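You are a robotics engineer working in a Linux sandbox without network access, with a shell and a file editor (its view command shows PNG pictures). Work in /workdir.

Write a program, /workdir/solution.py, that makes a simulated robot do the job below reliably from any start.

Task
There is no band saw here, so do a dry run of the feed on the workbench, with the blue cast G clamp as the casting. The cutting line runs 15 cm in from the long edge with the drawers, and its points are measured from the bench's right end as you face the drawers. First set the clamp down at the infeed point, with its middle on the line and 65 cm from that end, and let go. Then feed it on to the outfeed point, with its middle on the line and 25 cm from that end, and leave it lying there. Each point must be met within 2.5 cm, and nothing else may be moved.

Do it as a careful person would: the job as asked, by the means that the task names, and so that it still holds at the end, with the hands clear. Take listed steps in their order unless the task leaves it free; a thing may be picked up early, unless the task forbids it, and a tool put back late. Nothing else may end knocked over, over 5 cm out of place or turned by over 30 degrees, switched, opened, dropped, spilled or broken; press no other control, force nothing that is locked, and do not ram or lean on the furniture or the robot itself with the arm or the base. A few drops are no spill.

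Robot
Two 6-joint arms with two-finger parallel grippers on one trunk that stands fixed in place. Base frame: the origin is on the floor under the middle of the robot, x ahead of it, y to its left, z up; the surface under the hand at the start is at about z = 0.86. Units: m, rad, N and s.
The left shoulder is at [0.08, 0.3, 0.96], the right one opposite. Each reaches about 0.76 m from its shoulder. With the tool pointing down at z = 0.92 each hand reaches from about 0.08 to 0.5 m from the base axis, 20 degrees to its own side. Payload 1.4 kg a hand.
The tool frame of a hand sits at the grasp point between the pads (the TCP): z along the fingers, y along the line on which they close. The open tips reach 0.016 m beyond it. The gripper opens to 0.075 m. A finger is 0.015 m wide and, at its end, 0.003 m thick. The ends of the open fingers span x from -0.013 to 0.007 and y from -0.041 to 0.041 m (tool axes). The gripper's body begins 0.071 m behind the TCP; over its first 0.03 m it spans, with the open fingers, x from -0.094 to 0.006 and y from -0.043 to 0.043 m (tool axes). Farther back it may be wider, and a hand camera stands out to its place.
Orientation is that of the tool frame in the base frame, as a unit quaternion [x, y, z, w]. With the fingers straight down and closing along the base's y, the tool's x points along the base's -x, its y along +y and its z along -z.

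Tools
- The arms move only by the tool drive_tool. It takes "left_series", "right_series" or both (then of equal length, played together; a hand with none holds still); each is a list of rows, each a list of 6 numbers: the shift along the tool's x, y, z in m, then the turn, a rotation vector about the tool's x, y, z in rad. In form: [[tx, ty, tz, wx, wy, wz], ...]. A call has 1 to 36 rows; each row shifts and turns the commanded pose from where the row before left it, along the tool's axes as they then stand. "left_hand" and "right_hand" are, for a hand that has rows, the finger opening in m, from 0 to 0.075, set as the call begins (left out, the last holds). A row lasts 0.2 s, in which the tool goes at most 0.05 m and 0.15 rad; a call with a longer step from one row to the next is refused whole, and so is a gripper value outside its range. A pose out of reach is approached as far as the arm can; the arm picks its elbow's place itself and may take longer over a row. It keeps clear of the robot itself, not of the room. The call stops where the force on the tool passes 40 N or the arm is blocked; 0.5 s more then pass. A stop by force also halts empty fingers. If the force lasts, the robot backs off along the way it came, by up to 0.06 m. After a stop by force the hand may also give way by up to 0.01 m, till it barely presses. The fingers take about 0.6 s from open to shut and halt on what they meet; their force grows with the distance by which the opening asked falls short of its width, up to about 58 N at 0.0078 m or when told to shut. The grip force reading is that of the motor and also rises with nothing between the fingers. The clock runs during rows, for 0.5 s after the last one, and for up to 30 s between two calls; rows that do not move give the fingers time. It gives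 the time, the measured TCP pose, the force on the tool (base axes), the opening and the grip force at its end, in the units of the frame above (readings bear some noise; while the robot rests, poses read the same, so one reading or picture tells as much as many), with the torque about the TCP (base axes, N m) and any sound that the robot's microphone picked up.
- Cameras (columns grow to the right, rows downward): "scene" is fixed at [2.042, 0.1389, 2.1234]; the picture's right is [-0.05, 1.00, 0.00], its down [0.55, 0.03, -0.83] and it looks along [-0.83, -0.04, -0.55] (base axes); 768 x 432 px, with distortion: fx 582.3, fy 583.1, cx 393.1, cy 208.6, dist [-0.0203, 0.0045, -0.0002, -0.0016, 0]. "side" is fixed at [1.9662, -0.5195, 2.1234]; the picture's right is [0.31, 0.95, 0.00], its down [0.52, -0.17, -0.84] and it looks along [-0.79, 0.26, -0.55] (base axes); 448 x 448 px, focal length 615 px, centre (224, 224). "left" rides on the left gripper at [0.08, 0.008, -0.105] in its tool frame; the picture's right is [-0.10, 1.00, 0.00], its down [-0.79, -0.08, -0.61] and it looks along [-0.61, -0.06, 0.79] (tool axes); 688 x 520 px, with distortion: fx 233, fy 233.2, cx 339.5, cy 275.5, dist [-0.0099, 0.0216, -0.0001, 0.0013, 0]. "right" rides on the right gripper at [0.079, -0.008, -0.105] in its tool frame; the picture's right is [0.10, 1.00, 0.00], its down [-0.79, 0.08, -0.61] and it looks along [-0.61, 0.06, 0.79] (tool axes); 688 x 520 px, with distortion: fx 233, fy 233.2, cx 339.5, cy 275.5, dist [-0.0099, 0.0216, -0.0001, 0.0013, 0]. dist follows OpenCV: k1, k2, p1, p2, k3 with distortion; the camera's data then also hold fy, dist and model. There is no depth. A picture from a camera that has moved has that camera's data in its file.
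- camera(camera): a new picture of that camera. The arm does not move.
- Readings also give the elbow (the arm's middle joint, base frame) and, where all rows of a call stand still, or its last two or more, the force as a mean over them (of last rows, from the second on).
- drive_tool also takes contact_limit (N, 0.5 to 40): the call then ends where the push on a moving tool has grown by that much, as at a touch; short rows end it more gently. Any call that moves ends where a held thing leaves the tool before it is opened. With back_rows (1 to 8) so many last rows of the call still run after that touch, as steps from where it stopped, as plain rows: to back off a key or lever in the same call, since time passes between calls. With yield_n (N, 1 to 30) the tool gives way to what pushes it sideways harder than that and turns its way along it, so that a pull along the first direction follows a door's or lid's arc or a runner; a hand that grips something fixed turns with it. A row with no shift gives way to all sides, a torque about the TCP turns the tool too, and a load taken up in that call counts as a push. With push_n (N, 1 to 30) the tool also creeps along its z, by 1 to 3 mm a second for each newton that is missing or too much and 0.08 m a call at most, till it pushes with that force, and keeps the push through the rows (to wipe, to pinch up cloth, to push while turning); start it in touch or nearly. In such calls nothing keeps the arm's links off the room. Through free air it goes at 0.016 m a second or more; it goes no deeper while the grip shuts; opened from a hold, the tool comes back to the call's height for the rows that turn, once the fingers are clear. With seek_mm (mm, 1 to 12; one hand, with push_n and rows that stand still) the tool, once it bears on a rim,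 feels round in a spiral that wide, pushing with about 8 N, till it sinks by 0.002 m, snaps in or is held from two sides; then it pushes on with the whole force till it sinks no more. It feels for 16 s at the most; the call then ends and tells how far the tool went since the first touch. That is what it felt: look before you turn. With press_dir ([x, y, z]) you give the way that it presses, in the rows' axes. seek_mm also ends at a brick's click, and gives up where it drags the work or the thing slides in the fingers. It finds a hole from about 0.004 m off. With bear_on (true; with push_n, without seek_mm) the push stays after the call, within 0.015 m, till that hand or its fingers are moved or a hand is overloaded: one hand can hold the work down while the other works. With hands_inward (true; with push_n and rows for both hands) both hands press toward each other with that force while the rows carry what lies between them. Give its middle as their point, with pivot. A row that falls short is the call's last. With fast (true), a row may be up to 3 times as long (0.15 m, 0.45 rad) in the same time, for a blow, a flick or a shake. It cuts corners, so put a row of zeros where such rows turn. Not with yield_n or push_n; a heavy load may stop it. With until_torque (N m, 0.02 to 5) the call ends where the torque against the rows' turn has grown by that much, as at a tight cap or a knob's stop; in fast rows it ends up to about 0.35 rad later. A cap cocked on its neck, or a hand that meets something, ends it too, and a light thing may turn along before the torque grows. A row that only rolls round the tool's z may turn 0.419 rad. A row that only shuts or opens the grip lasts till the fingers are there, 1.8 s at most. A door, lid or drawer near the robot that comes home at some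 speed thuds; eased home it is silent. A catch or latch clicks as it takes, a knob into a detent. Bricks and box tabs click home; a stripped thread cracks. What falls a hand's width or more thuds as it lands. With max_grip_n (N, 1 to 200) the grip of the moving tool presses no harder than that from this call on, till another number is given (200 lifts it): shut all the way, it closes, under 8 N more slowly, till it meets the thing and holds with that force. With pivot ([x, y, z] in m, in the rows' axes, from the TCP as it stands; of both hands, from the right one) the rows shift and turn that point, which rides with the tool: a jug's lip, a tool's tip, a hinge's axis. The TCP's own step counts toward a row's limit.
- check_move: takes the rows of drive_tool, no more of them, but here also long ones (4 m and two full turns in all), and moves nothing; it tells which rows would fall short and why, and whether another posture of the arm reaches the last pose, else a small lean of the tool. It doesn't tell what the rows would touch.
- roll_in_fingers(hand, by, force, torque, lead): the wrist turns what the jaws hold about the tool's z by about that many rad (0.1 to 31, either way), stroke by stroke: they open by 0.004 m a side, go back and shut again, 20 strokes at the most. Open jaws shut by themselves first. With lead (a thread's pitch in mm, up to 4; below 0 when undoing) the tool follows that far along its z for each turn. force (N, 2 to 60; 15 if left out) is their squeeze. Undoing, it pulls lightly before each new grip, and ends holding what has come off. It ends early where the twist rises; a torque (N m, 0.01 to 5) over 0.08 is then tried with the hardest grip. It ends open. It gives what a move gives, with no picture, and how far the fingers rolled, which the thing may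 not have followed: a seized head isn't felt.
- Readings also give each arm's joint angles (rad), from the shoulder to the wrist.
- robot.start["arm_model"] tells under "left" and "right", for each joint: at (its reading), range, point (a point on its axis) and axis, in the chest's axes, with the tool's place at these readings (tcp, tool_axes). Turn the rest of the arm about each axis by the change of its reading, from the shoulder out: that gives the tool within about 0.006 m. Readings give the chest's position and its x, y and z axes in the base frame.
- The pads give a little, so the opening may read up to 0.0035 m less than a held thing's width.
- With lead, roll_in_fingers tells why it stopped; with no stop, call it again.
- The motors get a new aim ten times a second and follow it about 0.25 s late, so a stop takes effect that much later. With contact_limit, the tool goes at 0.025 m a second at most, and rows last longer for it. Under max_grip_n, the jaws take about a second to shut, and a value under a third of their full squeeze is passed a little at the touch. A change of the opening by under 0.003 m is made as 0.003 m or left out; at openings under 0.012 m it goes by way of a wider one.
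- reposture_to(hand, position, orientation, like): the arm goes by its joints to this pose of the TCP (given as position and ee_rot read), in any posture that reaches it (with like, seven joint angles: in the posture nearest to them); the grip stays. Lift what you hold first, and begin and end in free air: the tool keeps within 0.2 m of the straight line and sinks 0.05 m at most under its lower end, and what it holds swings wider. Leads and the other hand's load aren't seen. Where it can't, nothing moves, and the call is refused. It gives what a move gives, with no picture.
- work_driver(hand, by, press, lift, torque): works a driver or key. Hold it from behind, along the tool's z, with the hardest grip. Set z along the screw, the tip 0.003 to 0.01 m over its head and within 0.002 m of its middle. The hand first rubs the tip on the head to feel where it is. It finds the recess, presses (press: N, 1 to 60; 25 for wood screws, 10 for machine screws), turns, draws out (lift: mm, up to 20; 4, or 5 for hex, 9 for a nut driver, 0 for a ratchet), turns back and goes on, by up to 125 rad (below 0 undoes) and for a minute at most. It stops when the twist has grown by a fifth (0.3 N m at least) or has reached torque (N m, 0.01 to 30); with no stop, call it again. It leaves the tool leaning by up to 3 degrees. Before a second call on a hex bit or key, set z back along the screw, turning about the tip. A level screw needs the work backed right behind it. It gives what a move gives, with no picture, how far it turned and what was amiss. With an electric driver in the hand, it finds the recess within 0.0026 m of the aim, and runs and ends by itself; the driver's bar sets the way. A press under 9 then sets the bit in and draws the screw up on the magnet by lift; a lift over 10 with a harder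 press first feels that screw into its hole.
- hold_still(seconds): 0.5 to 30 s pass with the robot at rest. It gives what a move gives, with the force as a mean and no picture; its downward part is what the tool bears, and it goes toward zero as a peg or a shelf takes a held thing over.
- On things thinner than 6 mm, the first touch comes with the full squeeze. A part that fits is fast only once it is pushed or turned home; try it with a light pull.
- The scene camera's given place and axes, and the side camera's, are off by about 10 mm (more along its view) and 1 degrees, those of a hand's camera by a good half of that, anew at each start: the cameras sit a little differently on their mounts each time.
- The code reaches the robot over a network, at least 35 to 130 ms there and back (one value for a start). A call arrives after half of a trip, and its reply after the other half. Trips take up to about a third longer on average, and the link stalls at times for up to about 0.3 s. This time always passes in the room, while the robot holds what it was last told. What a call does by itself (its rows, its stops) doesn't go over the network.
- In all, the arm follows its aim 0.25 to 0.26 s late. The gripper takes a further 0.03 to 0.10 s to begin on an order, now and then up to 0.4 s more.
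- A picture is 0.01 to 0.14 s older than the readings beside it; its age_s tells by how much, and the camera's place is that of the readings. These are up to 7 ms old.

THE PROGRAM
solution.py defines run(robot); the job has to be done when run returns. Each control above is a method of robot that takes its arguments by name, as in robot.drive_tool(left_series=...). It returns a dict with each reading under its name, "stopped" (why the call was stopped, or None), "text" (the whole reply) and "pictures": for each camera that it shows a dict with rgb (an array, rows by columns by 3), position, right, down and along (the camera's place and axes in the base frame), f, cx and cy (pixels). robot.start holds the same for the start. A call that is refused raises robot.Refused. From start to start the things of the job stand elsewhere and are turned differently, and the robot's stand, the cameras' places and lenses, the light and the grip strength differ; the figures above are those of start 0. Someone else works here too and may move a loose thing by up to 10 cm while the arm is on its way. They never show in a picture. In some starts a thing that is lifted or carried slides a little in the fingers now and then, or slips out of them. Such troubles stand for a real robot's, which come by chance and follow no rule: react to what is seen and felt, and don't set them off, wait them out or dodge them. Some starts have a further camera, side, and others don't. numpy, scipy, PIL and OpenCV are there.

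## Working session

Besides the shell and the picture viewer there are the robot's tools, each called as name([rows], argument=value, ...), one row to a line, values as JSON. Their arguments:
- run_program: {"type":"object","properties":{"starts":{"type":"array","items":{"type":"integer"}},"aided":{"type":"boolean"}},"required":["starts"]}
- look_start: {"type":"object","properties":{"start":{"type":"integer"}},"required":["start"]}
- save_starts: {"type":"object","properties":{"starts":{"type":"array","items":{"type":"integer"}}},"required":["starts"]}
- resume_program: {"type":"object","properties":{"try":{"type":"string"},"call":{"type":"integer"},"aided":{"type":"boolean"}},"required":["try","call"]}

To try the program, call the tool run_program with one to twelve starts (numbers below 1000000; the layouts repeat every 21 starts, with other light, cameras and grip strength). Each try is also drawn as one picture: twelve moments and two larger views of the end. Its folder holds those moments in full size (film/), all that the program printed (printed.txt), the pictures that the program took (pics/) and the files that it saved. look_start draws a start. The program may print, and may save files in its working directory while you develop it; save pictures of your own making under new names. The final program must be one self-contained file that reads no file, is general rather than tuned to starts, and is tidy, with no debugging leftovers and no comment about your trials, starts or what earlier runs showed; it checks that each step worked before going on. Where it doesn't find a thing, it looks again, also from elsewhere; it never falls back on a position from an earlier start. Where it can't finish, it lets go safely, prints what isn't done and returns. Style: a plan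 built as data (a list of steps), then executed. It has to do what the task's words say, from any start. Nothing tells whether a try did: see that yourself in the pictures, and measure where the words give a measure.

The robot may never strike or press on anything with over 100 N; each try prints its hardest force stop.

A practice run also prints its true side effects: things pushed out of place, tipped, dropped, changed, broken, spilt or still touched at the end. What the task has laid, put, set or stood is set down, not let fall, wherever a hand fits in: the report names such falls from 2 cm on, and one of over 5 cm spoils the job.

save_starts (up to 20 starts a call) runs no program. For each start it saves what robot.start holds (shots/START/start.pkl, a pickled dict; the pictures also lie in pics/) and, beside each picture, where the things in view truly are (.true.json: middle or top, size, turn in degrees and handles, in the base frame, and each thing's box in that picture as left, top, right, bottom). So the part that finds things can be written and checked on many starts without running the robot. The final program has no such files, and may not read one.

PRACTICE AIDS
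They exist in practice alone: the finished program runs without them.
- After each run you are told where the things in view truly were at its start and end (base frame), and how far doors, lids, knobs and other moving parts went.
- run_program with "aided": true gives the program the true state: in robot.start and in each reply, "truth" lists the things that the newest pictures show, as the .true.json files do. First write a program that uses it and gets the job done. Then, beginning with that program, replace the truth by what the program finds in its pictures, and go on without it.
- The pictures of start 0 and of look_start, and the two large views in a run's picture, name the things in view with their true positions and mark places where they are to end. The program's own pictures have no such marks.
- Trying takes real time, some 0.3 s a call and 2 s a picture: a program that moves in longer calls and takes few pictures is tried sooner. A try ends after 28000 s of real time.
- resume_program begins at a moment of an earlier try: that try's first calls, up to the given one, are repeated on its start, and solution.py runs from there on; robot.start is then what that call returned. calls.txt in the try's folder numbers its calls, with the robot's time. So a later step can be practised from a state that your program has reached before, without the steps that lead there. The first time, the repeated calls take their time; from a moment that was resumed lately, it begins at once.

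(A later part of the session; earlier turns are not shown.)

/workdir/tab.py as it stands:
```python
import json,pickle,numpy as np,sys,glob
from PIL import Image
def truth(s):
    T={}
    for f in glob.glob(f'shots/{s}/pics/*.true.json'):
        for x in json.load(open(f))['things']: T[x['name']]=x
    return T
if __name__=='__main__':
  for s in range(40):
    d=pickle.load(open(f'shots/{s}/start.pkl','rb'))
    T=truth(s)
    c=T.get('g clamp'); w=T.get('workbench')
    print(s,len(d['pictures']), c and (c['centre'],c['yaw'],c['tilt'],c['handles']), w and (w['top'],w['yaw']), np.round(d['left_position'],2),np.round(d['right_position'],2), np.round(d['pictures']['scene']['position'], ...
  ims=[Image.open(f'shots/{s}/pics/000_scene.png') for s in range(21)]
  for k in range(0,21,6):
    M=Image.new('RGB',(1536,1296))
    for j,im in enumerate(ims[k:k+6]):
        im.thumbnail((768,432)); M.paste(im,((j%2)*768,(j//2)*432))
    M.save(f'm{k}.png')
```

View /workdir/m0.png

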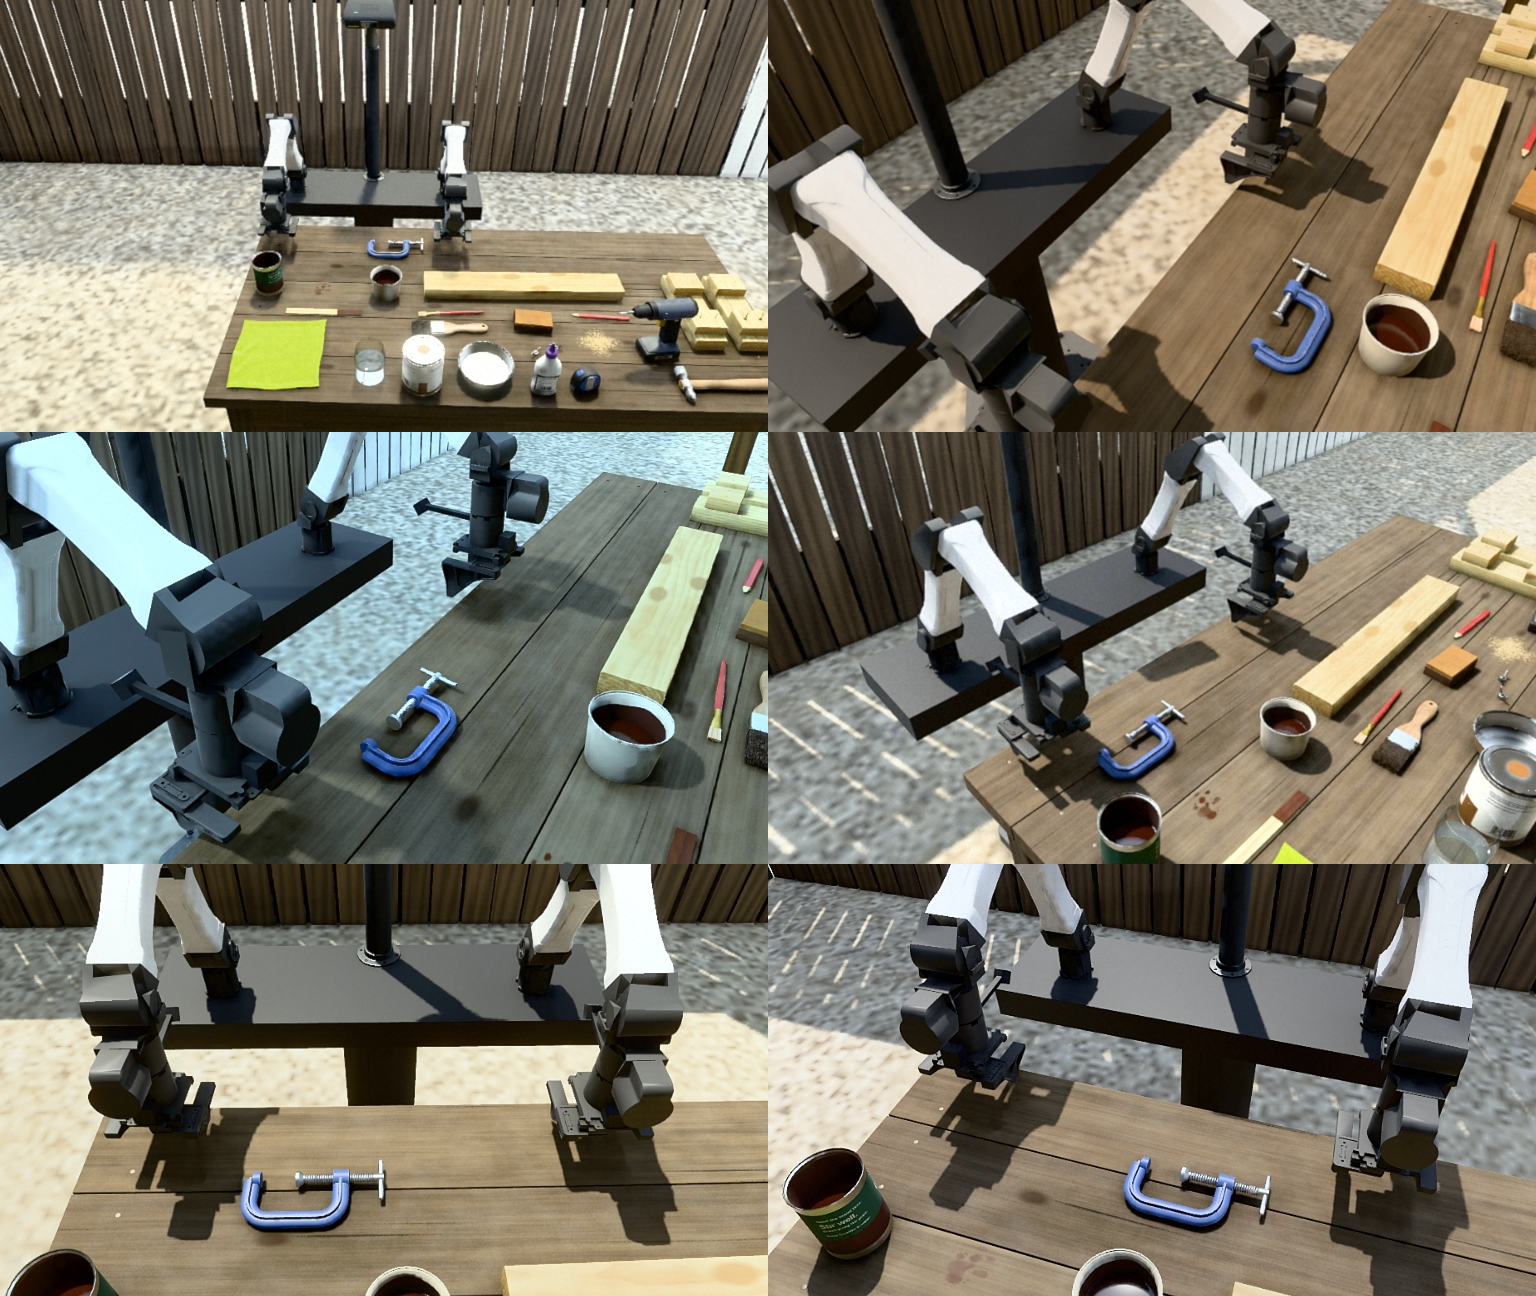

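View /workdir/m6.png

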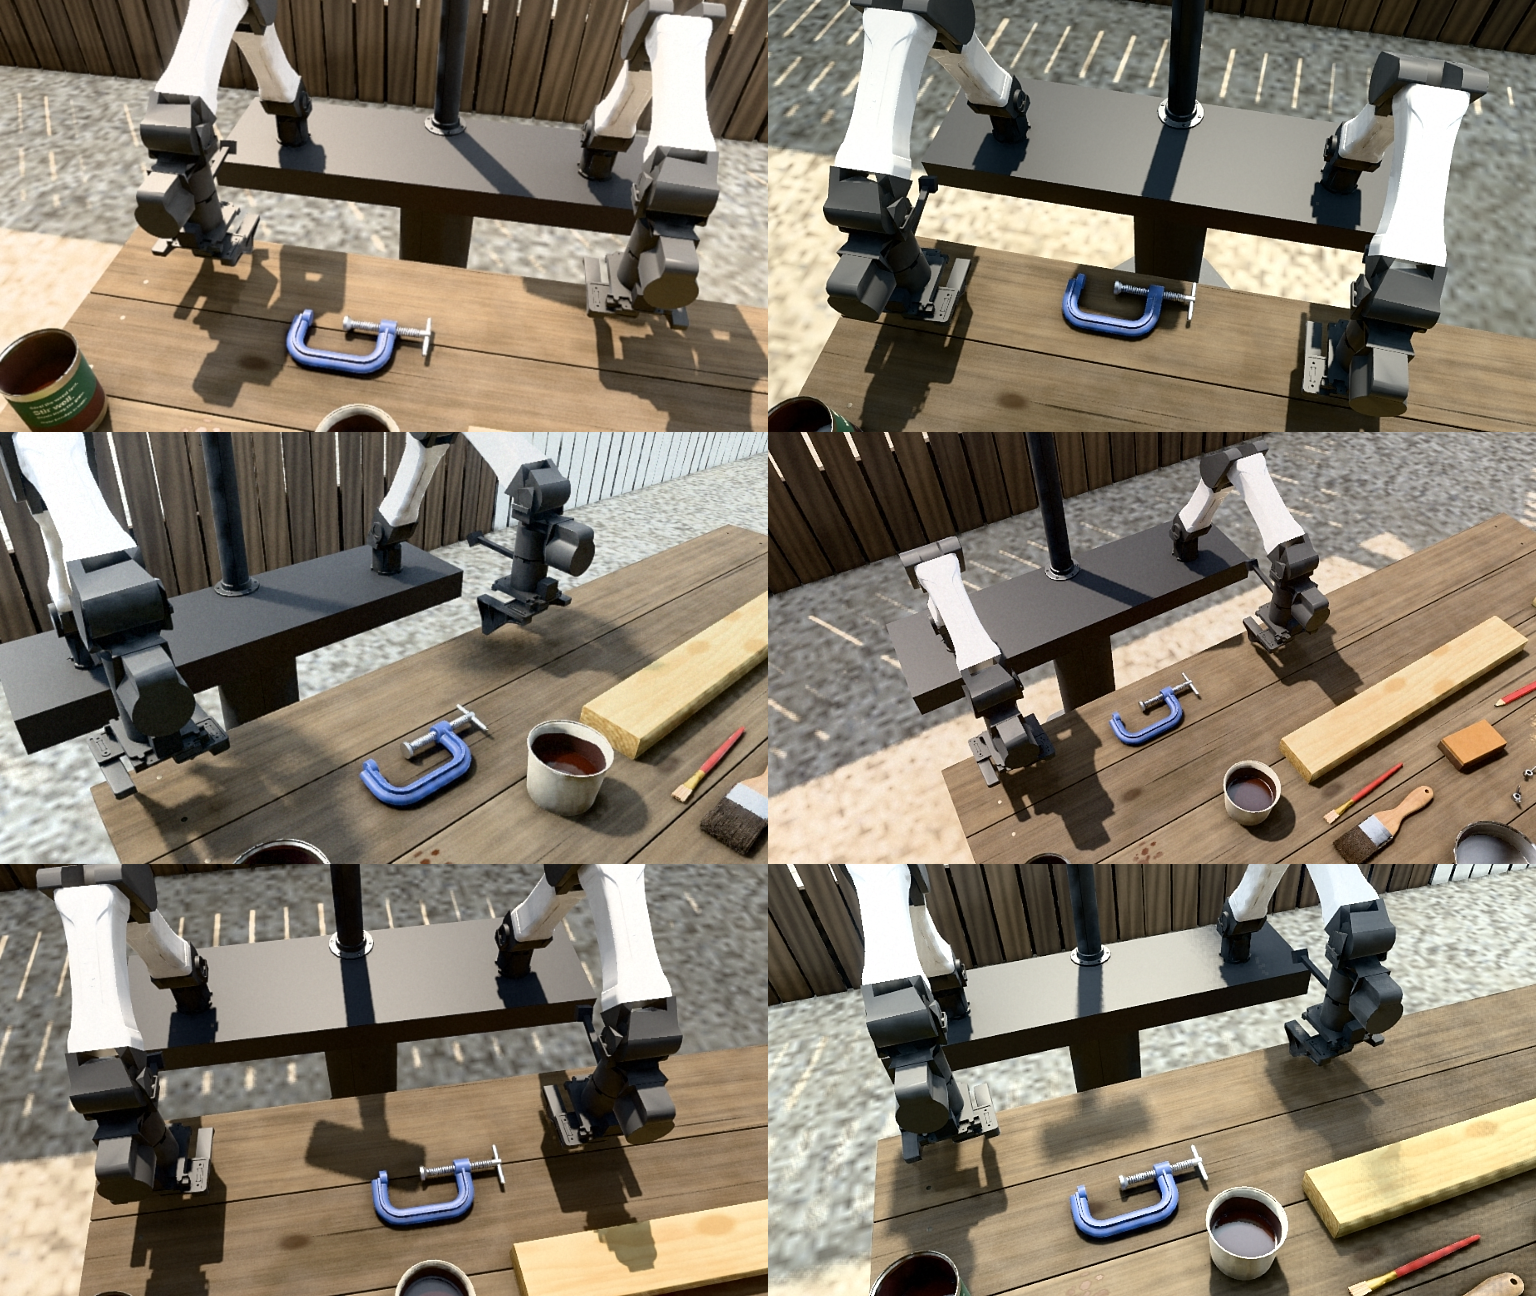

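View /workdir/m12.png

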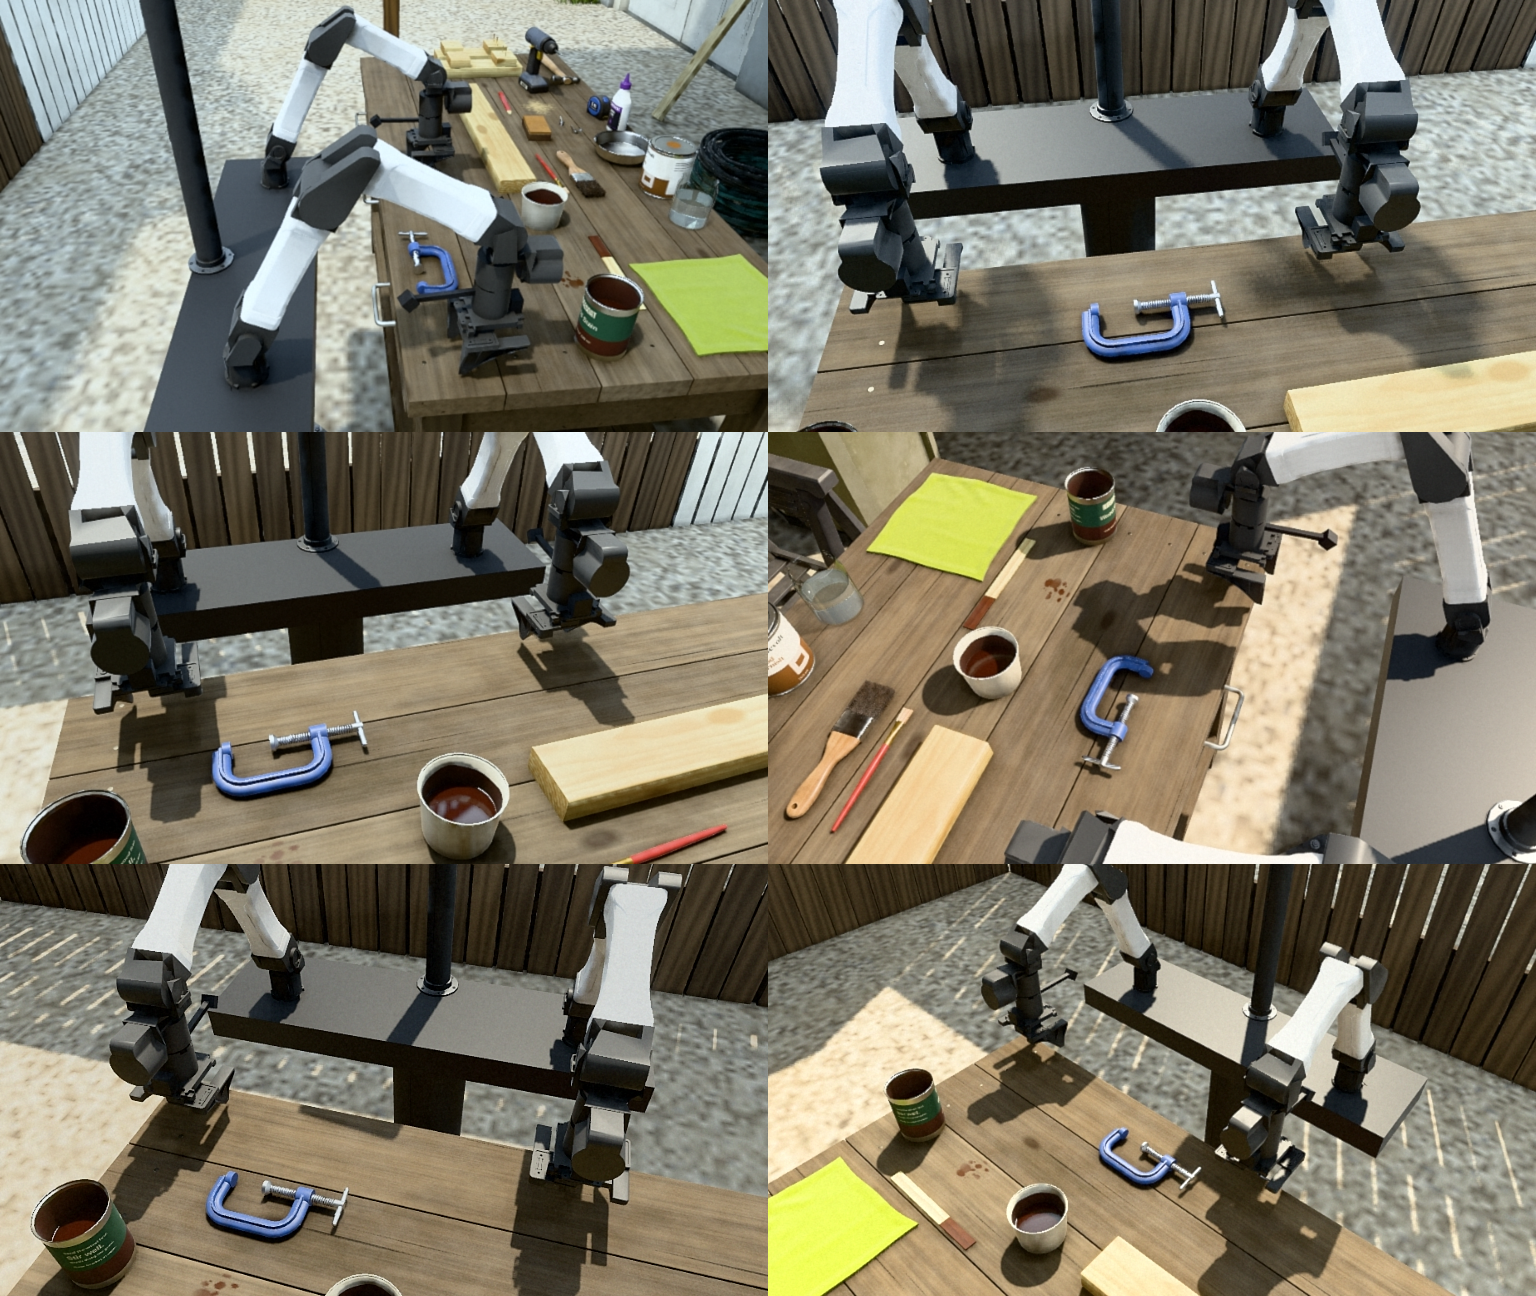

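View /workdir/m18.png

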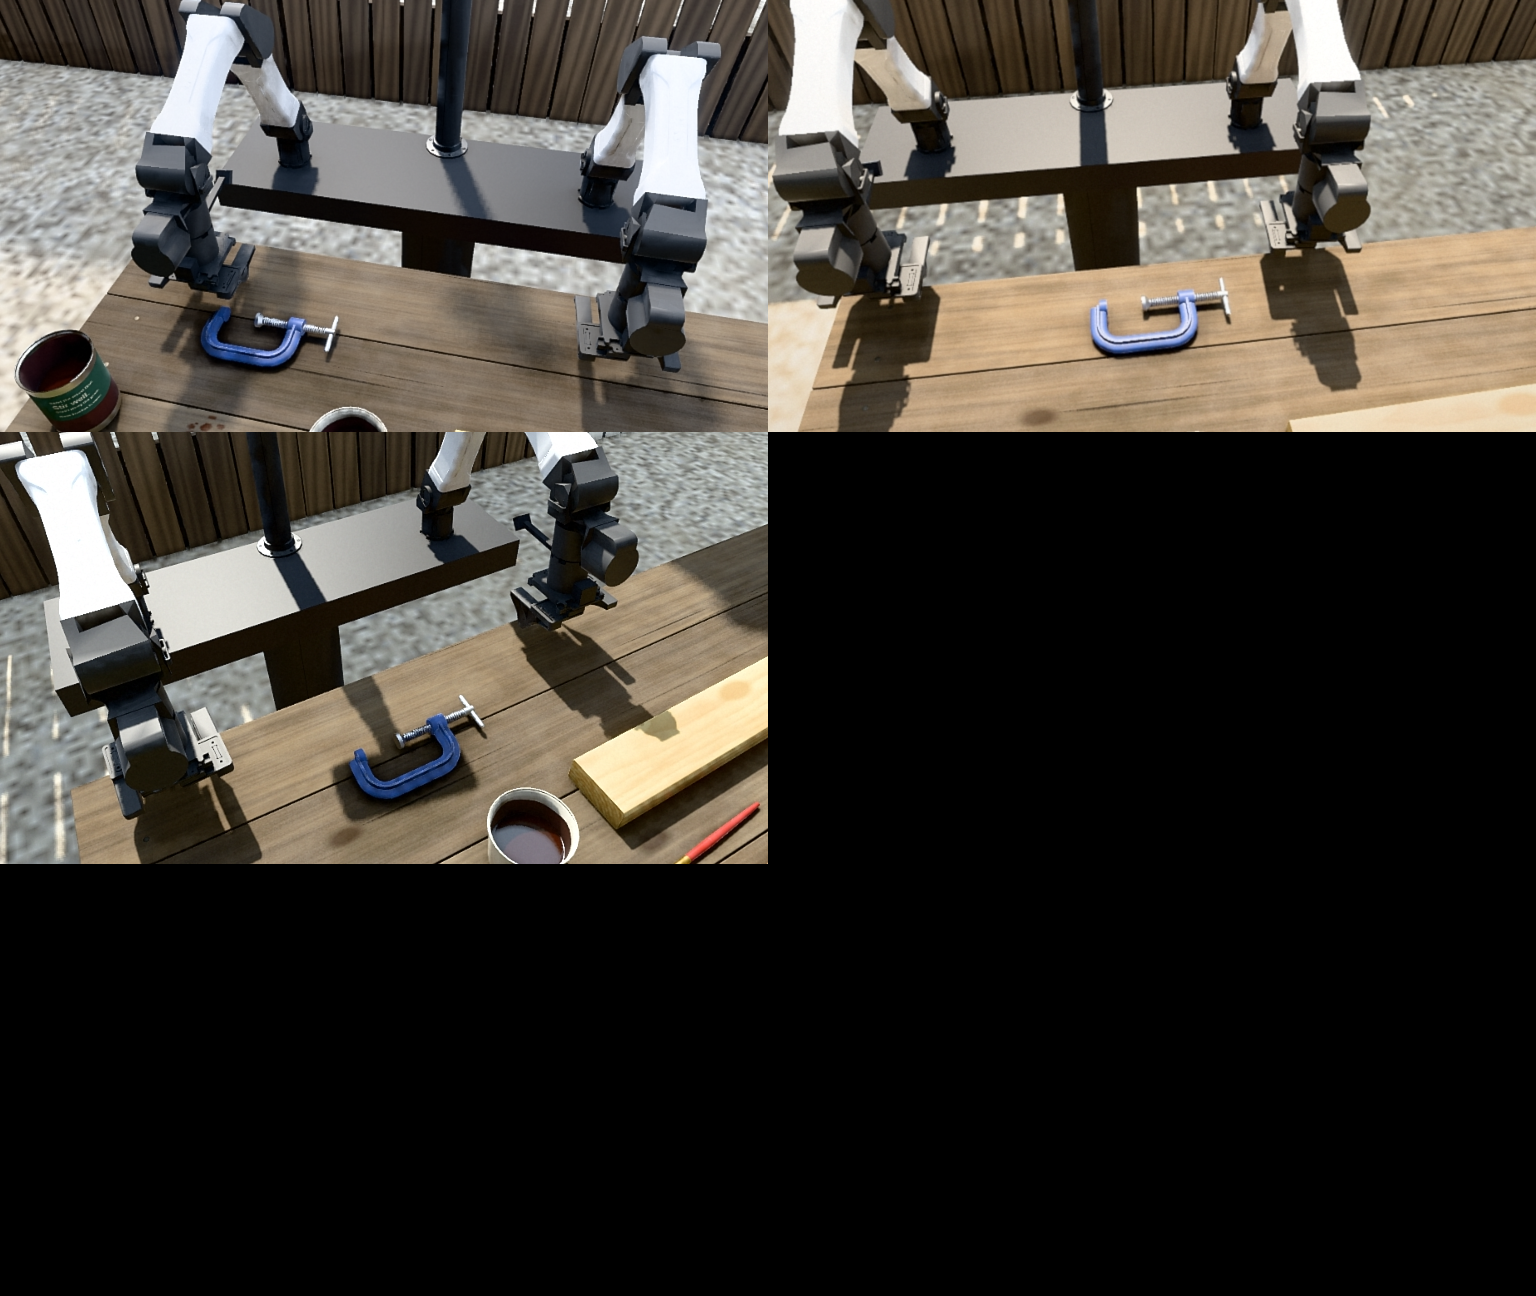

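look_start(start=1)

```text
time: 0.0
left_position: [0.3969, 0.3025, 0.8862]
left_ee_rot: [0.0, 1.0, 0.002, 0.001]
left_contact_force: [0.4, -0.2, 0.7]
left_moment: [0.03, -0.01, 0.01]
left_grip_width: 0.075
left_finger_force: 0.1
left_joint angles: [-0.005, 0.463, 0.0, 1.627, 1.049, 1.574, -0.005]
left_elbow: [0.1981, 0.301, 1.1958]
right_position: [0.3972, -0.3009, 0.8852]
right_ee_rot: [-0.001, 1.0, 0.003, 0.001]
right_contact_force: [-0.5, -0.8, 0.0]
right_moment: [-0.01, -0.01, 0.01]
right_grip_width: 0.075
right_finger_force: 0.0
right_joint angles: [-0.003, 0.466, 0.0, 1.628, 1.045, 1.566, -0.005]
right_elbow: [0.1989, -0.301, 1.196]
chest position: [0.0001, 0.0001, 0.9601]
chest axes: [[1.0, 0.0, 0.0], [0.0, 1.0, 0.0], [0.0, 0.0, 1.0]]
pictures: runs/003_start1/pics/000_scene.png, runs/003_start1/pics/000_right.png, runs/003_start1/pics/000_left.png, runs/003_start1/pics/000_side.png
```

```bash
cd /workdir; cat > mont.py <<'E'
import sys
from PIL import Image, ImageDraw
def mont(files,out,cols=3,w=512,labels=None):
    ims=[Image.open(f).convert('RGB') if isinstance(f,str) else Image.fromarray(f) for f in files]
    h=max(int(i.size[1]*w/i.size[0]) for i in ims)
    M=Image.new('RGB',(cols*w,((len(ims)+cols-1)//cols)*h))
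    for j,im in enumerate(ims):
        im=im.resize((w,int(im.size[1]*w/im.size[0])),Image.LANCZOS)
        if labels: ImageDraw.Draw(im).text((3,3),str(labels[j]),fill=(255,0,0))
        M.paste(im,((j%cols)*w,(j//cols)*h))
    M.save(out)
if __name__=='__main__':
    mont(sys.argv[4:],sys.argv[1],int(sys.argv[2]),int(sys.argv[3]))
E
python3 mont.py a.png 4 380 shots/{1,2,3,4,7,12}/pics/000_{right,side}.png
python3 - <<'E'
from tab import truth
import numpy as np
for s in range(21):
    T={}
    for k in (s,s+21):
        T.update(truth(k))
    r=T.get('short perch rail')
    print(s,T.get('workbench',{}).get('top'),[(n[:9],T[n]['centre'][:2]) for n in ('g clamp','stain cup','open stain tin','short perch rail') if n in T])
E
```

```text
0 [0.695, 0.42, 0.86] [('g clamp', [0.445, 0.103]), ('stain cup', [0.66, 0.08]), ('open stai', [0.65, -0.29]), ('short per', [0.635, 0.51])]
1 [0.795, 0.42, 0.86] [('g clamp', [0.624, 0.059]), ('stain cup', [0.76, 0.08]), ('open stai', [0.75, -0.29]), ('short per', [0.735, 0.51])]
2 [0.795, 0.37, 0.86] [('g clamp', [0.518, -0.058]), ('open stai', [0.75, -0.34]), ('short per', [0.735, 0.46])]
3 [0.745, 0.37, 0.86] [('g clamp', [0.532, -0.154]), ('stain cup', [0.71, 0.03]), ('open stai', [0.7, -0.34]), ('short per', [0.685, 0.46])]
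4 [0.745, 0.37, 0.86] [('g clamp', [0.526, -0.092]), ('stain cup', [0.71, 0.03]), ('open stai', [0.7, -0.34]), ('short per', [0.685, 0.46])]
5 [0.745, 0.37, 0.86] [('g clamp', [0.522, 0.07]), ('stain cup', [0.71, 0.03]), ('open stai', [0.7, -0.34]), ('short per', [0.685, 0.46])]
6 [0.745, 0.32, 0.86] [('g clamp', [0.532, -0.06]), ('stain cup', [0.71, -0.02]), ('open stai', [0.7, -0.39]), ('short per', [0.685, 0.41])]
7 [0.695, 0.37, 0.86] [('g clamp', [0.37, -0.015]), ('stain cup', [0.66, 0.03]), ('open stai', [0.65, -0.34]), ('short per', [0.635, 0.46])]
8 [0.745, 0.42, 0.86] [('g clamp', [0.573, -0.015]), ('stain cup', [0.71, 0.08]), ('open stai', [0.7, -0.29]), ('short per', [0.685, 0.51])]
9 [0.745, 0.37, 0.86] [('g clamp', [0.454, -0.014]), ('stain cup', [0.71, 0.03]), ('open stai', [0.7, -0.34]), ('short per', [0.685, 0.46])]
10 [0.695, 0.37, 0.86] [('g clamp', [0.489, 0.071]), ('stain cup', [0.66, 0.03]), ('open stai', [0.65, -0.34]), ('short per', [0.635, 0.46])]
11 [0.745, 0.37, 0.86] [('g clamp', [0.59, -0.07]), ('stain cup', [0.71, 0.03]), ('open stai', [0.7, -0.34]), ('short per', [0.685, 0.46])]
12 [0.695, 0.42, 0.86] [('g clamp', [0.386, -0.059]), ('stain cup', [0.66, 0.08]), ('open stai', [0.65, -0.29]), ('short per', [0.635, 0.51])]
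13 None [('g clamp', [0.5, 0.009]), ('stain cup', [0.71, 0.03]), ('open stai', [0.7, -0.34]), ('short per', [0.685, 0.46])]
14 [0.745, 0.37, 0.86] [('g clamp', [0.557, -0.137]), ('stain cup', [0.71, 0.03]), ('open stai', [0.7, -0.34]), ('short per', [0.685, 0.46])]
15 None [('g clamp', [0.555, 0.02]), ('open stai', [0.75, -0.34]), ('short per', [0.735, 0.46])]
16 [0.745, 0.42, 0.86] [('g clamp', [0.565, -0.101]), ('stain cup', [0.71, 0.08]), ('open stai', [0.7, -0.29]), ('short per', [0.685, 0.51])]
17 None [('g clamp', [0.531, 0.113]), ('stain cup', [0.76, 0.08]), ('open stai', [0.75, -0.29]), ('short per', [0.735, 0.51])]
18 [0.695, 0.32, 0.86] [('g clamp', [0.494, -0.191]), ('stain cup', [0.66, -0.02]), ('open stai', [0.65, -0.39]), ('short per', [0.635, 0.41])]
19 None [('g clamp', [0.515, 0.074]), ('stain cup', [0.76, 0.08]), ('open stai', [0.75, -0.29]), ('short per', [0.735, 0.51])]
20 [0.745, 0.37, 0.86] [('g clamp', [0.523, -0.002]), ('stain cup', [0.71, 0.03]), ('open stai', [0.7, -0.34]), ('short per', [0.685, 0.46])]
```

View /workdir/a.png

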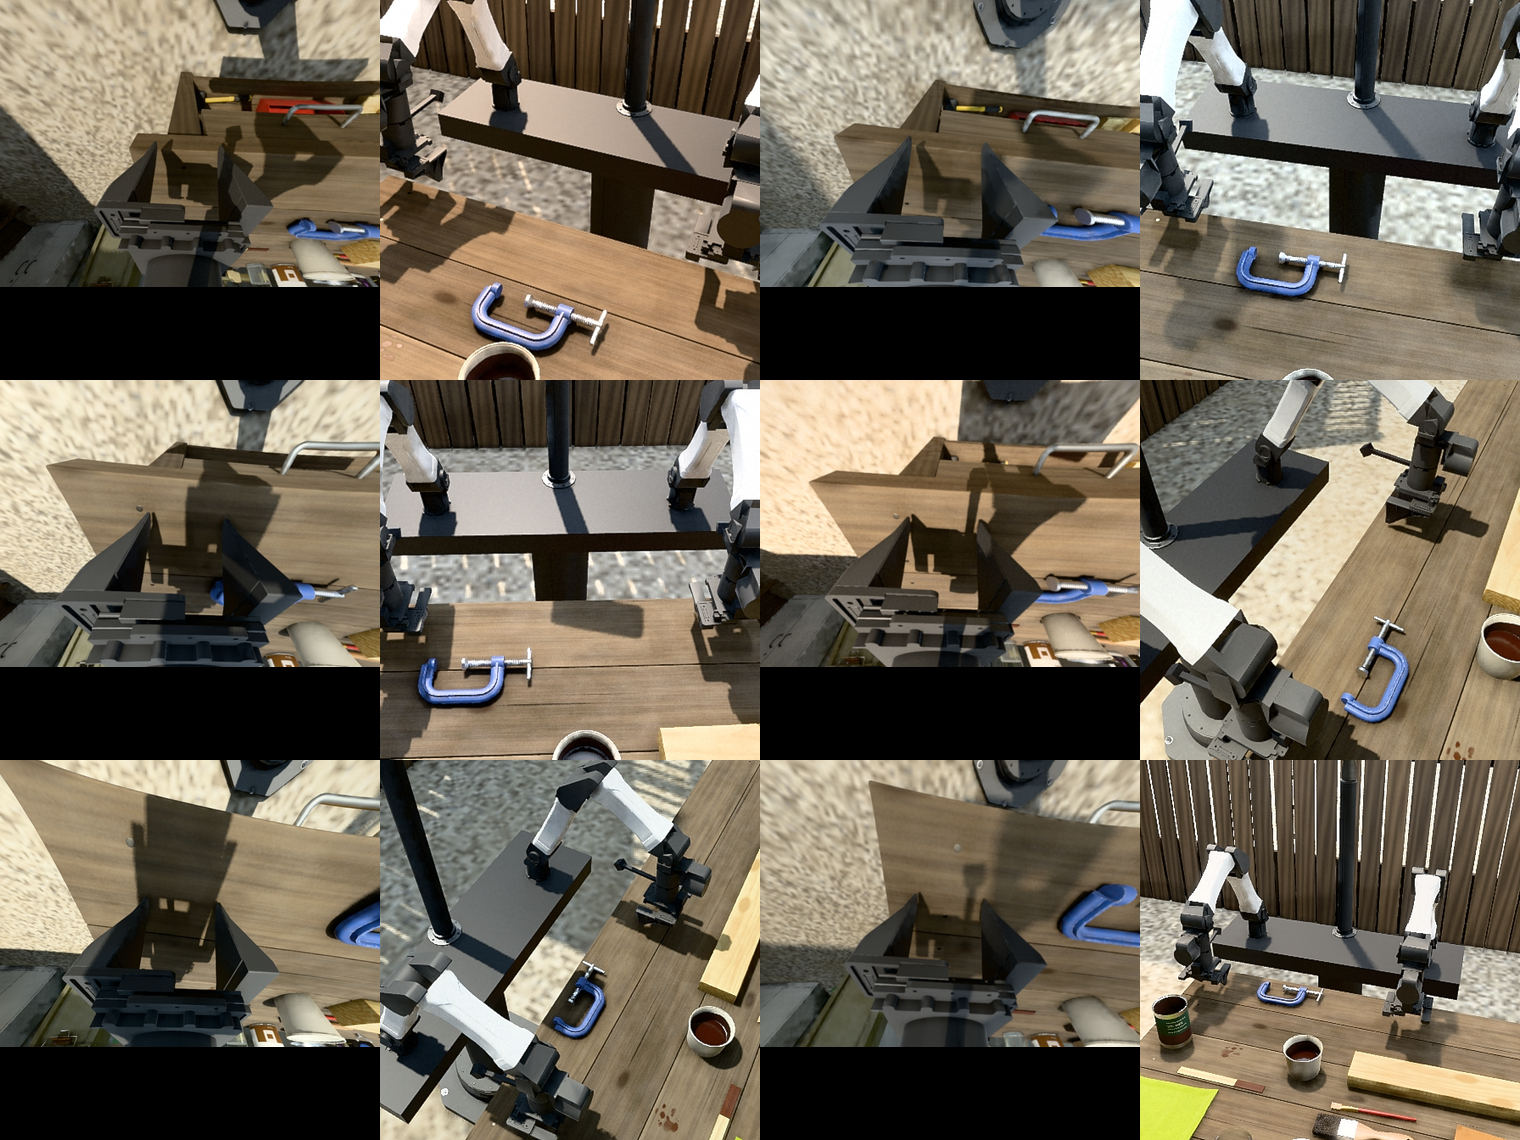

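View /workdir/runs/003_start1/pics/000_scene.png

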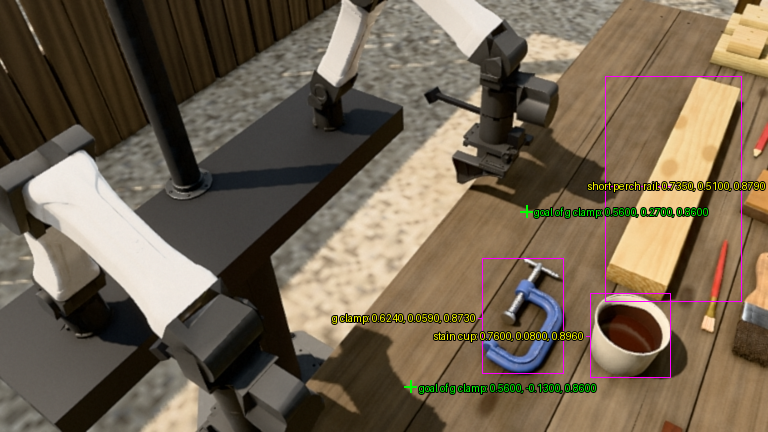

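```bash
cd /workdir; cat > kin.py <<'E'
import numpy as np, pickle
from scipy.spatial.transform import Rotation as Rot
from scipy.optimize import least_squares
def rv(v): return Rot.from_rotvec(v).as_matrix()
class Kin:
    def __init__(s,start,hand):
        m=start['arm_model'][hand]; s.idx=[i for i,r in enumerate(m['range']) if r[1]>r[0]]
        s.at=np.array(m['at'])[s.idx]; s.rng=np.array(m['range'])[s.idx]
        c=np.array(start['chest position']); 
        s.pt=np.array(m['point'])[s.idx]+c; s.ax=np.array(m['axis'])[s.idx]; s.ax/=np.linalg.norm(s.ax,axis=1)[:,None]
        s.tcp=np.array(m['tcp'])+c; s.R=np.array(m['tool_axes']).T
    def fk(s,q):
        p=s.tcp.copy(); R=s.R.copy()
        for i in range(5,-1,-1):
            Q=rv(s.ax[i]*(q[i]-s.at[i])); p=s.pt[i]+Q@(p-s.pt[i]); R=Q@R
        return p,R
    def ik(s,p,R,q0=None):
        def f(q):
            a,B=s.fk(q); return np.r_[a-p,0.2*Rot.from_matrix(B@R.T).as_rotvec()]
        r=least_squares(f,s.at if q0 is None else q0,bounds=(s.rng[:,0],s.rng[:,1]))
        return r.x,np.linalg.norm(r.fun)
def tool(yaw,tilt,az):
    D=np.diag([-1.,1,-1])
    return rv(np.array([np.sin(az),-np.cos(az),0])*tilt)@rv([0,0,yaw])@D
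if __name__=='__main__':
    d=pickle.load(open('shots/0/start.pkl','rb'))
    K=Kin(d,'left')
    print('max reach radially from the base axis at z=.875, by tilt and roll')
    for yaw in (0,-45,-90,90):
      for t in (0,15,30,45,60):
        best=0
        for x in np.arange(0.4,0.85,0.01):
            q,e=K.ik(np.array([x,0.3,0.875]),tool(np.radians(yaw),np.radians(t),0))
            if e<1e-3: best=x;qq=q
        print(yaw,t,round(best-0.06,2),np.round(qq,2))
E
python3 kin.py
```

```text
max reach radially from the base axis at z=.875, by tilt and roll
0 0 0.46 [0.   1.09 0.59 1.46 1.57 0.  ]
0 15 0.53 [0.   1.2  0.35 1.32 1.57 0.  ]
0 30 0.59 [ 0.    1.12  0.57  0.93  1.57 -0.  ]
0 45 0.66 [ 0.    1.26  0.4   0.69  1.57 -0.  ]
0 60 0.71 [ 0.    1.27  0.57  0.26  1.57 -0.  ]
-45 0 0.47 [ 0.06  1.07  0.63  1.44  1.57 -0.72]
-45 15 0.54 [ 0.06  1.15  0.47  1.26  1.59 -0.73]
-45 30 0.61 [ 0.06  1.3   0.24  1.08  1.6  -0.74]
-45 45 0.67 [ 0.05  1.28  0.41  0.67  1.61 -0.75]
-45 60 0.72 [ 0.05  1.33  0.49  0.28  1.62 -0.76]
-90 0 0.5 [ 0.09  1.07  0.63  1.44  1.57 -1.48]
-90 15 0.57 [ 0.08  1.14  0.52  1.22  1.59 -1.49]
-90 30 0.64 [ 0.08  1.33  0.24  1.05  1.61 -1.5 ]
-90 45 0.69 [ 0.08  1.24  0.58  0.54  1.63 -1.52]
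-90 60 0.74 [ 0.07  1.43  0.39  0.28  1.63 -1.53]
90 0 0.5 [-0.09  1.07  0.63  1.44  1.57  1.48]
90 15 0.57 [-0.08  1.15  0.51  1.22  1.55  1.49]
90 30 0.64 [-0.08  1.33  0.24  1.05  1.53  1.5 ]
90 45 0.69 [-0.08  1.24  0.57  0.54  1.52  1.52]
90 60 0.74 [-0.07  1.43  0.38  0.28  1.51  1.53]
```

```bash
cd /workdir; cat > base.py <<'E'
import numpy as np, pickle, cv2
from scipy.spatial.transform import Rotation as Rot
def rv(v): return Rot.from_rotvec(v).as_matrix()
def tool(yaw=0,tilt=0,az=0):
    yaw,tilt,az=np.radians([yaw,tilt,az])
    return rv(np.array([np.sin(az),-np.cos(az),0])*tilt)@rv([0,0,yaw])@np.diag([-1.,1,-1])
LOG=[]
class Arm:
    def __init__(s,robot,h):
        s.robot=robot; s.h=h; s.read(robot.start); s.cp,s.cR=s.p.copy(),s.R.copy()
    def read(s,r):
        s.r=r; s.p=np.array(r[s.h+'_position']); s.R=Rot.from_quat(r[s.h+'_ee_rot']).as_matrix()
    def go(s,p,R,step=0.04,turn=0.12,grip=None,still=0,**kw):
        p=np.array(p,float); w=Rot.from_matrix(s.cR.T@R).as_rotvec()
        n=max(1,int(np.ceil(max(np.linalg.norm(p-s.cp)/step,np.linalg.norm(w)/turn))))
        rows=[[*((s.cR@rv(w*i/n)).T@(p-s.cp)/n),*(w/n)] for i in range(n)]+[[0]*6]*still
        if grip is not None: kw[s.h+'_hand']=grip
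        r=s.robot.drive_tool(**{s.h+'_series':[[float(x) for x in a] for a in rows]},**kw)
        s.cp,s.cR=p,R; s.read(r)
        print(s.h,'cmd',p.round(3),'err mm',((s.p-p)*1000).round(1),'deg',np.degrees(Rot.from_matrix(s.R@R.T).as_rotvec()).round(1),'F',r[s.h+'_contact_force'],'w',r[s.h+'_grip_width'],'t',r['time'],r['stopped'],list(r.get('pictures') or []))
        return r
def snap(robot,cam,tag=''):
    r=robot.camera(camera=cam); LOG.append((tag,cam,r)); return r
def dump():
    pickle.dump(LOG,open('log.pkl','wb'))
E
cat base.py > solution.py; cat >> solution.py <<'E'
def run(robot):
    LOG.append(('start','',robot.start))
    L,R=Arm(robot,'left'),Arm(robot,'right')
    r=R.go(R.cp+[0,0,0.1],tool()); print(r['text']); print(list(r))
    L.go(L.cp+[0,0,0.1],tool())
    r=snap(robot,'right'); print(r['text']); print(list(r))
    snap(robot,'left')
    L.go([0.33,0.45,1.0],tool(20))
    for p,o in [([0.42,-0.3,1.1],(0,0,0)),([0.45,-0.25,1.15],(0,10,0)),([0.45,-0.1,1.1],(0,10,0)),([0.45,-0.1,1.0],(0,0,0)),([0.45,-0.1,0.93],(0,0,0)),([0.45,0.0,0.95],(0,15,0)),([0.45,0.1,0.95],(0,30,30)),([0.45,0.0,1.0],(60,10,30)),([0.42,-0.2,1.05],(90,0,0)),([0.42,-0.2,1.05],(0,0,0)),([0.42,-0.2,1.05],(-80,0,0)),([0.40,-0.35,0.93],(0,0,0))]:
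        R.go(p,tool(*o)); snap(robot,'right')
    R.go([0.33,-0.45,1.0],tool(-20))
    snap(robot,'scene'); snap(robot,'side')
    for p,o in [([0.42,0.3,1.1],(0,0,0)),([0.45,0.15,1.1],(0,10,0)),([0.45,0.1,1.0],(0,0,0)),([0.45,0.1,0.93],(0,0,0)),([0.45,0.1,0.93],(-90,0,0)),([0.45,0.1,0.93],(0,30,0)),([0.45,0.0,0.95],(0,30,-30))]:
        L.go(p,tool(*o)); snap(robot,'left')
    dump()
E
```

```text
(no output)
```

run_program(starts=[0], aided=true)

```text
start 0: the program ran to its end; ended at 37 s after 46 calls; force stops 1, the hardest at 42 N; side effects: g clamp is still touched; picture: runs/004_start0/film.png
truly, at the start (base frame, m): g clamp middle [0.445, 0.103, 0.873], turned -90.0 degrees; workbench top [0.695, 0.42, 0.86], turned -90.0 degrees; middle bench drawer middle [0.516, 0.42, 0.73], slid to 0.0 (shut 0.0, open 0.33); open stain tin middle [0.65, -0.29, 0.918], turned -90.0 degrees; short perch rail middle [0.635, 0.51, 0.879], turned -89.0 degrees; right bench drawer middle [0.516, -0.04, 0.73], slid to 0.0 (shut 0.0, open 0.33); stain cup middle [0.66, 0.08, 0.896], turned -90.0 degrees; red brush middle [0.75, 0.28, 0.865], turned -86.0 degrees; stirring stick middle [0.755, -0.105, 0.862], turned 0.0 degrees; wide paint brush middle [0.815, 0.27, 0.868], turned -87.0 degrees; sanding block middle [0.785, 0.52, 0.875], turned -96.0 degrees
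truly, at the end (base frame, m): g clamp middle [0.445, 0.101, 0.873], turned -90.0 degrees; workbench top [0.695, 0.42, 0.86], turned -90.0 degrees; stain cup middle [0.66, 0.08, 0.896], turned -90.0 degrees; right bench drawer middle [0.516, -0.04, 0.73], slid to 0.0 (shut 0.0, open 0.33); red brush middle [0.75, 0.28, 0.865], turned -86.0 degrees; short perch rail middle [0.635, 0.51, 0.879], turned -89.0 degrees; wide paint brush middle [0.815, 0.27, 0.868], turned -87.0 degrees; stirring stick middle [0.755, -0.105, 0.862], turned 0.0 degrees; open stain tin middle [0.65, -0.29, 0.918], turned -90.0 degrees
truly, parts that move: middle bench drawer slides from 0 (shut) to 330 (open) mm: 0 at the start, 0 to 0 on the way, 0 at the end; right bench drawer slides from 0 (shut) to 330 (open) mm: 0 at the start, 0 to 0 on the way, 0 at the end
, 0.0, -1.7] w 0.0751 t 4.8 None []
right cmd [ 0.45 -0.25  1.15] err mm [ -38.5  -33.3 -128.6] deg [0.2 6.  0.4] F [2.5, -1.0, 0.2] w 0.0751 t 5.6 None []
right cmd [ 0.45 -0.1   1.1 ] err mm [ -47.4  -32.  -126.8] deg [0.3 6.6 0.5] F [0.2, -0.5, -1.0] w 0.0751 t 7.0 None []
right cmd [ 0.45 -0.1   1.  ] err mm [ -53.   -30.  -121.2] deg [0.1 5.2 0.1] F [3.0, 2.1, 1.7] w 0.0751 t 8.2 None []
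right cmd [ 0.45 -0.1   0.93] err mm [-55.9 -30.1 -56.3] deg [0.8 2.6 0. ] F [2.8, 1.6, 31.8] w 0.0747 t 9.2 None []
right cmd [0.45 0.   0.95] err mm [ -59.5 -117.   -65.5] deg [-15.8   5.6   0.9] F [-2.6, -17.5, 27.2] w 0.0729 t 10.4 None []
right cmd [0.45 0.1  0.95] err mm [ -69.  -220.2  -59.2] deg [-36.3  12.9  -1.1] F [-2.8, -2.1, 0.7] w 0.0722 t 11.5 stopped in row 3 (right hand): the force on the tool passed its limit at 42 N (the readings are from after the stop); the commanded pose is now the measured one []
right cmd [0.45 0.   1.  ] err mm [ -55.5 -145.6  -57.2] deg [-23.4   3.  -24.9] F [-4.6, -2.7, -0.9] w 0.0722 t 13.5 None []
right cmd [ 0.42 -0.2   1.05] err mm [-40.4  33.6 -94.8] deg [-19.6  -9.3 -47.9] F [5.4, 3.3, 1.0] w 0.0722 t 14.5 None []
right cmd [ 0.42 -0.2   1.05] err mm [-42.6  32.7 -92.2] deg [-19.6  -8.4 -47.2] F [4.9, 2.2, 1.6] w 0.0722 t 17.9 None []
right cmd [ 0.42 -0.2   1.05] err mm [-41.3  29.1 -91.8] deg [-20.5  -1.9 -11.2] F [5.6, 3.9, 2.1] w 0.0722 t 19.9 None []
right cmd [ 0.4  -0.35  0.93] err mm [-69.7   5.4 -34.7] deg [-20.2  -2.1 -11.4] F [3.6, 1.6, 1.9] w 0.0722 t 22.9 None []
right cmd [ 0.33 -0.45  1.  ] err mm [-89.5  50.1 -11. ] deg [-20.4  -1.7 -11.2] F [0.4, 0.7, -2.6] w 0.0722 t 24.2 None []
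left cmd [0.42 0.3  1.1 ] err mm [-69.8 116.4 -81.5] deg [ 0.2 -0.2 15.5] F [-4.2, -1.5, -2.3] w 0.0751 t 25.3 None []
left cmd [0.45 0.15 1.1 ] err mm [-33.  130.  -81.1] deg [-0.2 -0.1 15.2] F [1.4, 0.7, 1.4] w 0.0751 t 26.7 None []
left cmd [0.45 0.1  1.  ] err mm [-20.3 134.2 -80. ] deg [ 0.7 -0.3 15.5] F [-6.5, 0.5, 0.1] w 0.0751 t 28.0 None []
left cmd [0.45 0.1  0.93] err mm [-15.9 133.  -45.6] deg [-1.  -2.1 15.6] F [4.4, 2.7, 17.2] w 0.0747 t 29.0 None []
left cmd [0.45 0.1  0.93] err mm [ 18.6 101.8 -41.2] deg [-8.  -9.3 15.6] F [0.6, -5.0, 15.5] w 0.0747 t 32.4 None []
left cmd [0.45 0.1  0.93] err mm [-12.  125.3 -50.6] deg [-2.6 -2.3 13.7] F [-7.4, 2.1, 15.8] w 0.0747 t 35.8 None []
left cmd [0.45 0.   0.95] err mm [ 1.000e-01  1.833e+02 -6.990e+01] deg [10.4 -0.5 19.1] F [-4.3, 9.9, 4.6] w 0.0751 t 36.9 None []
```

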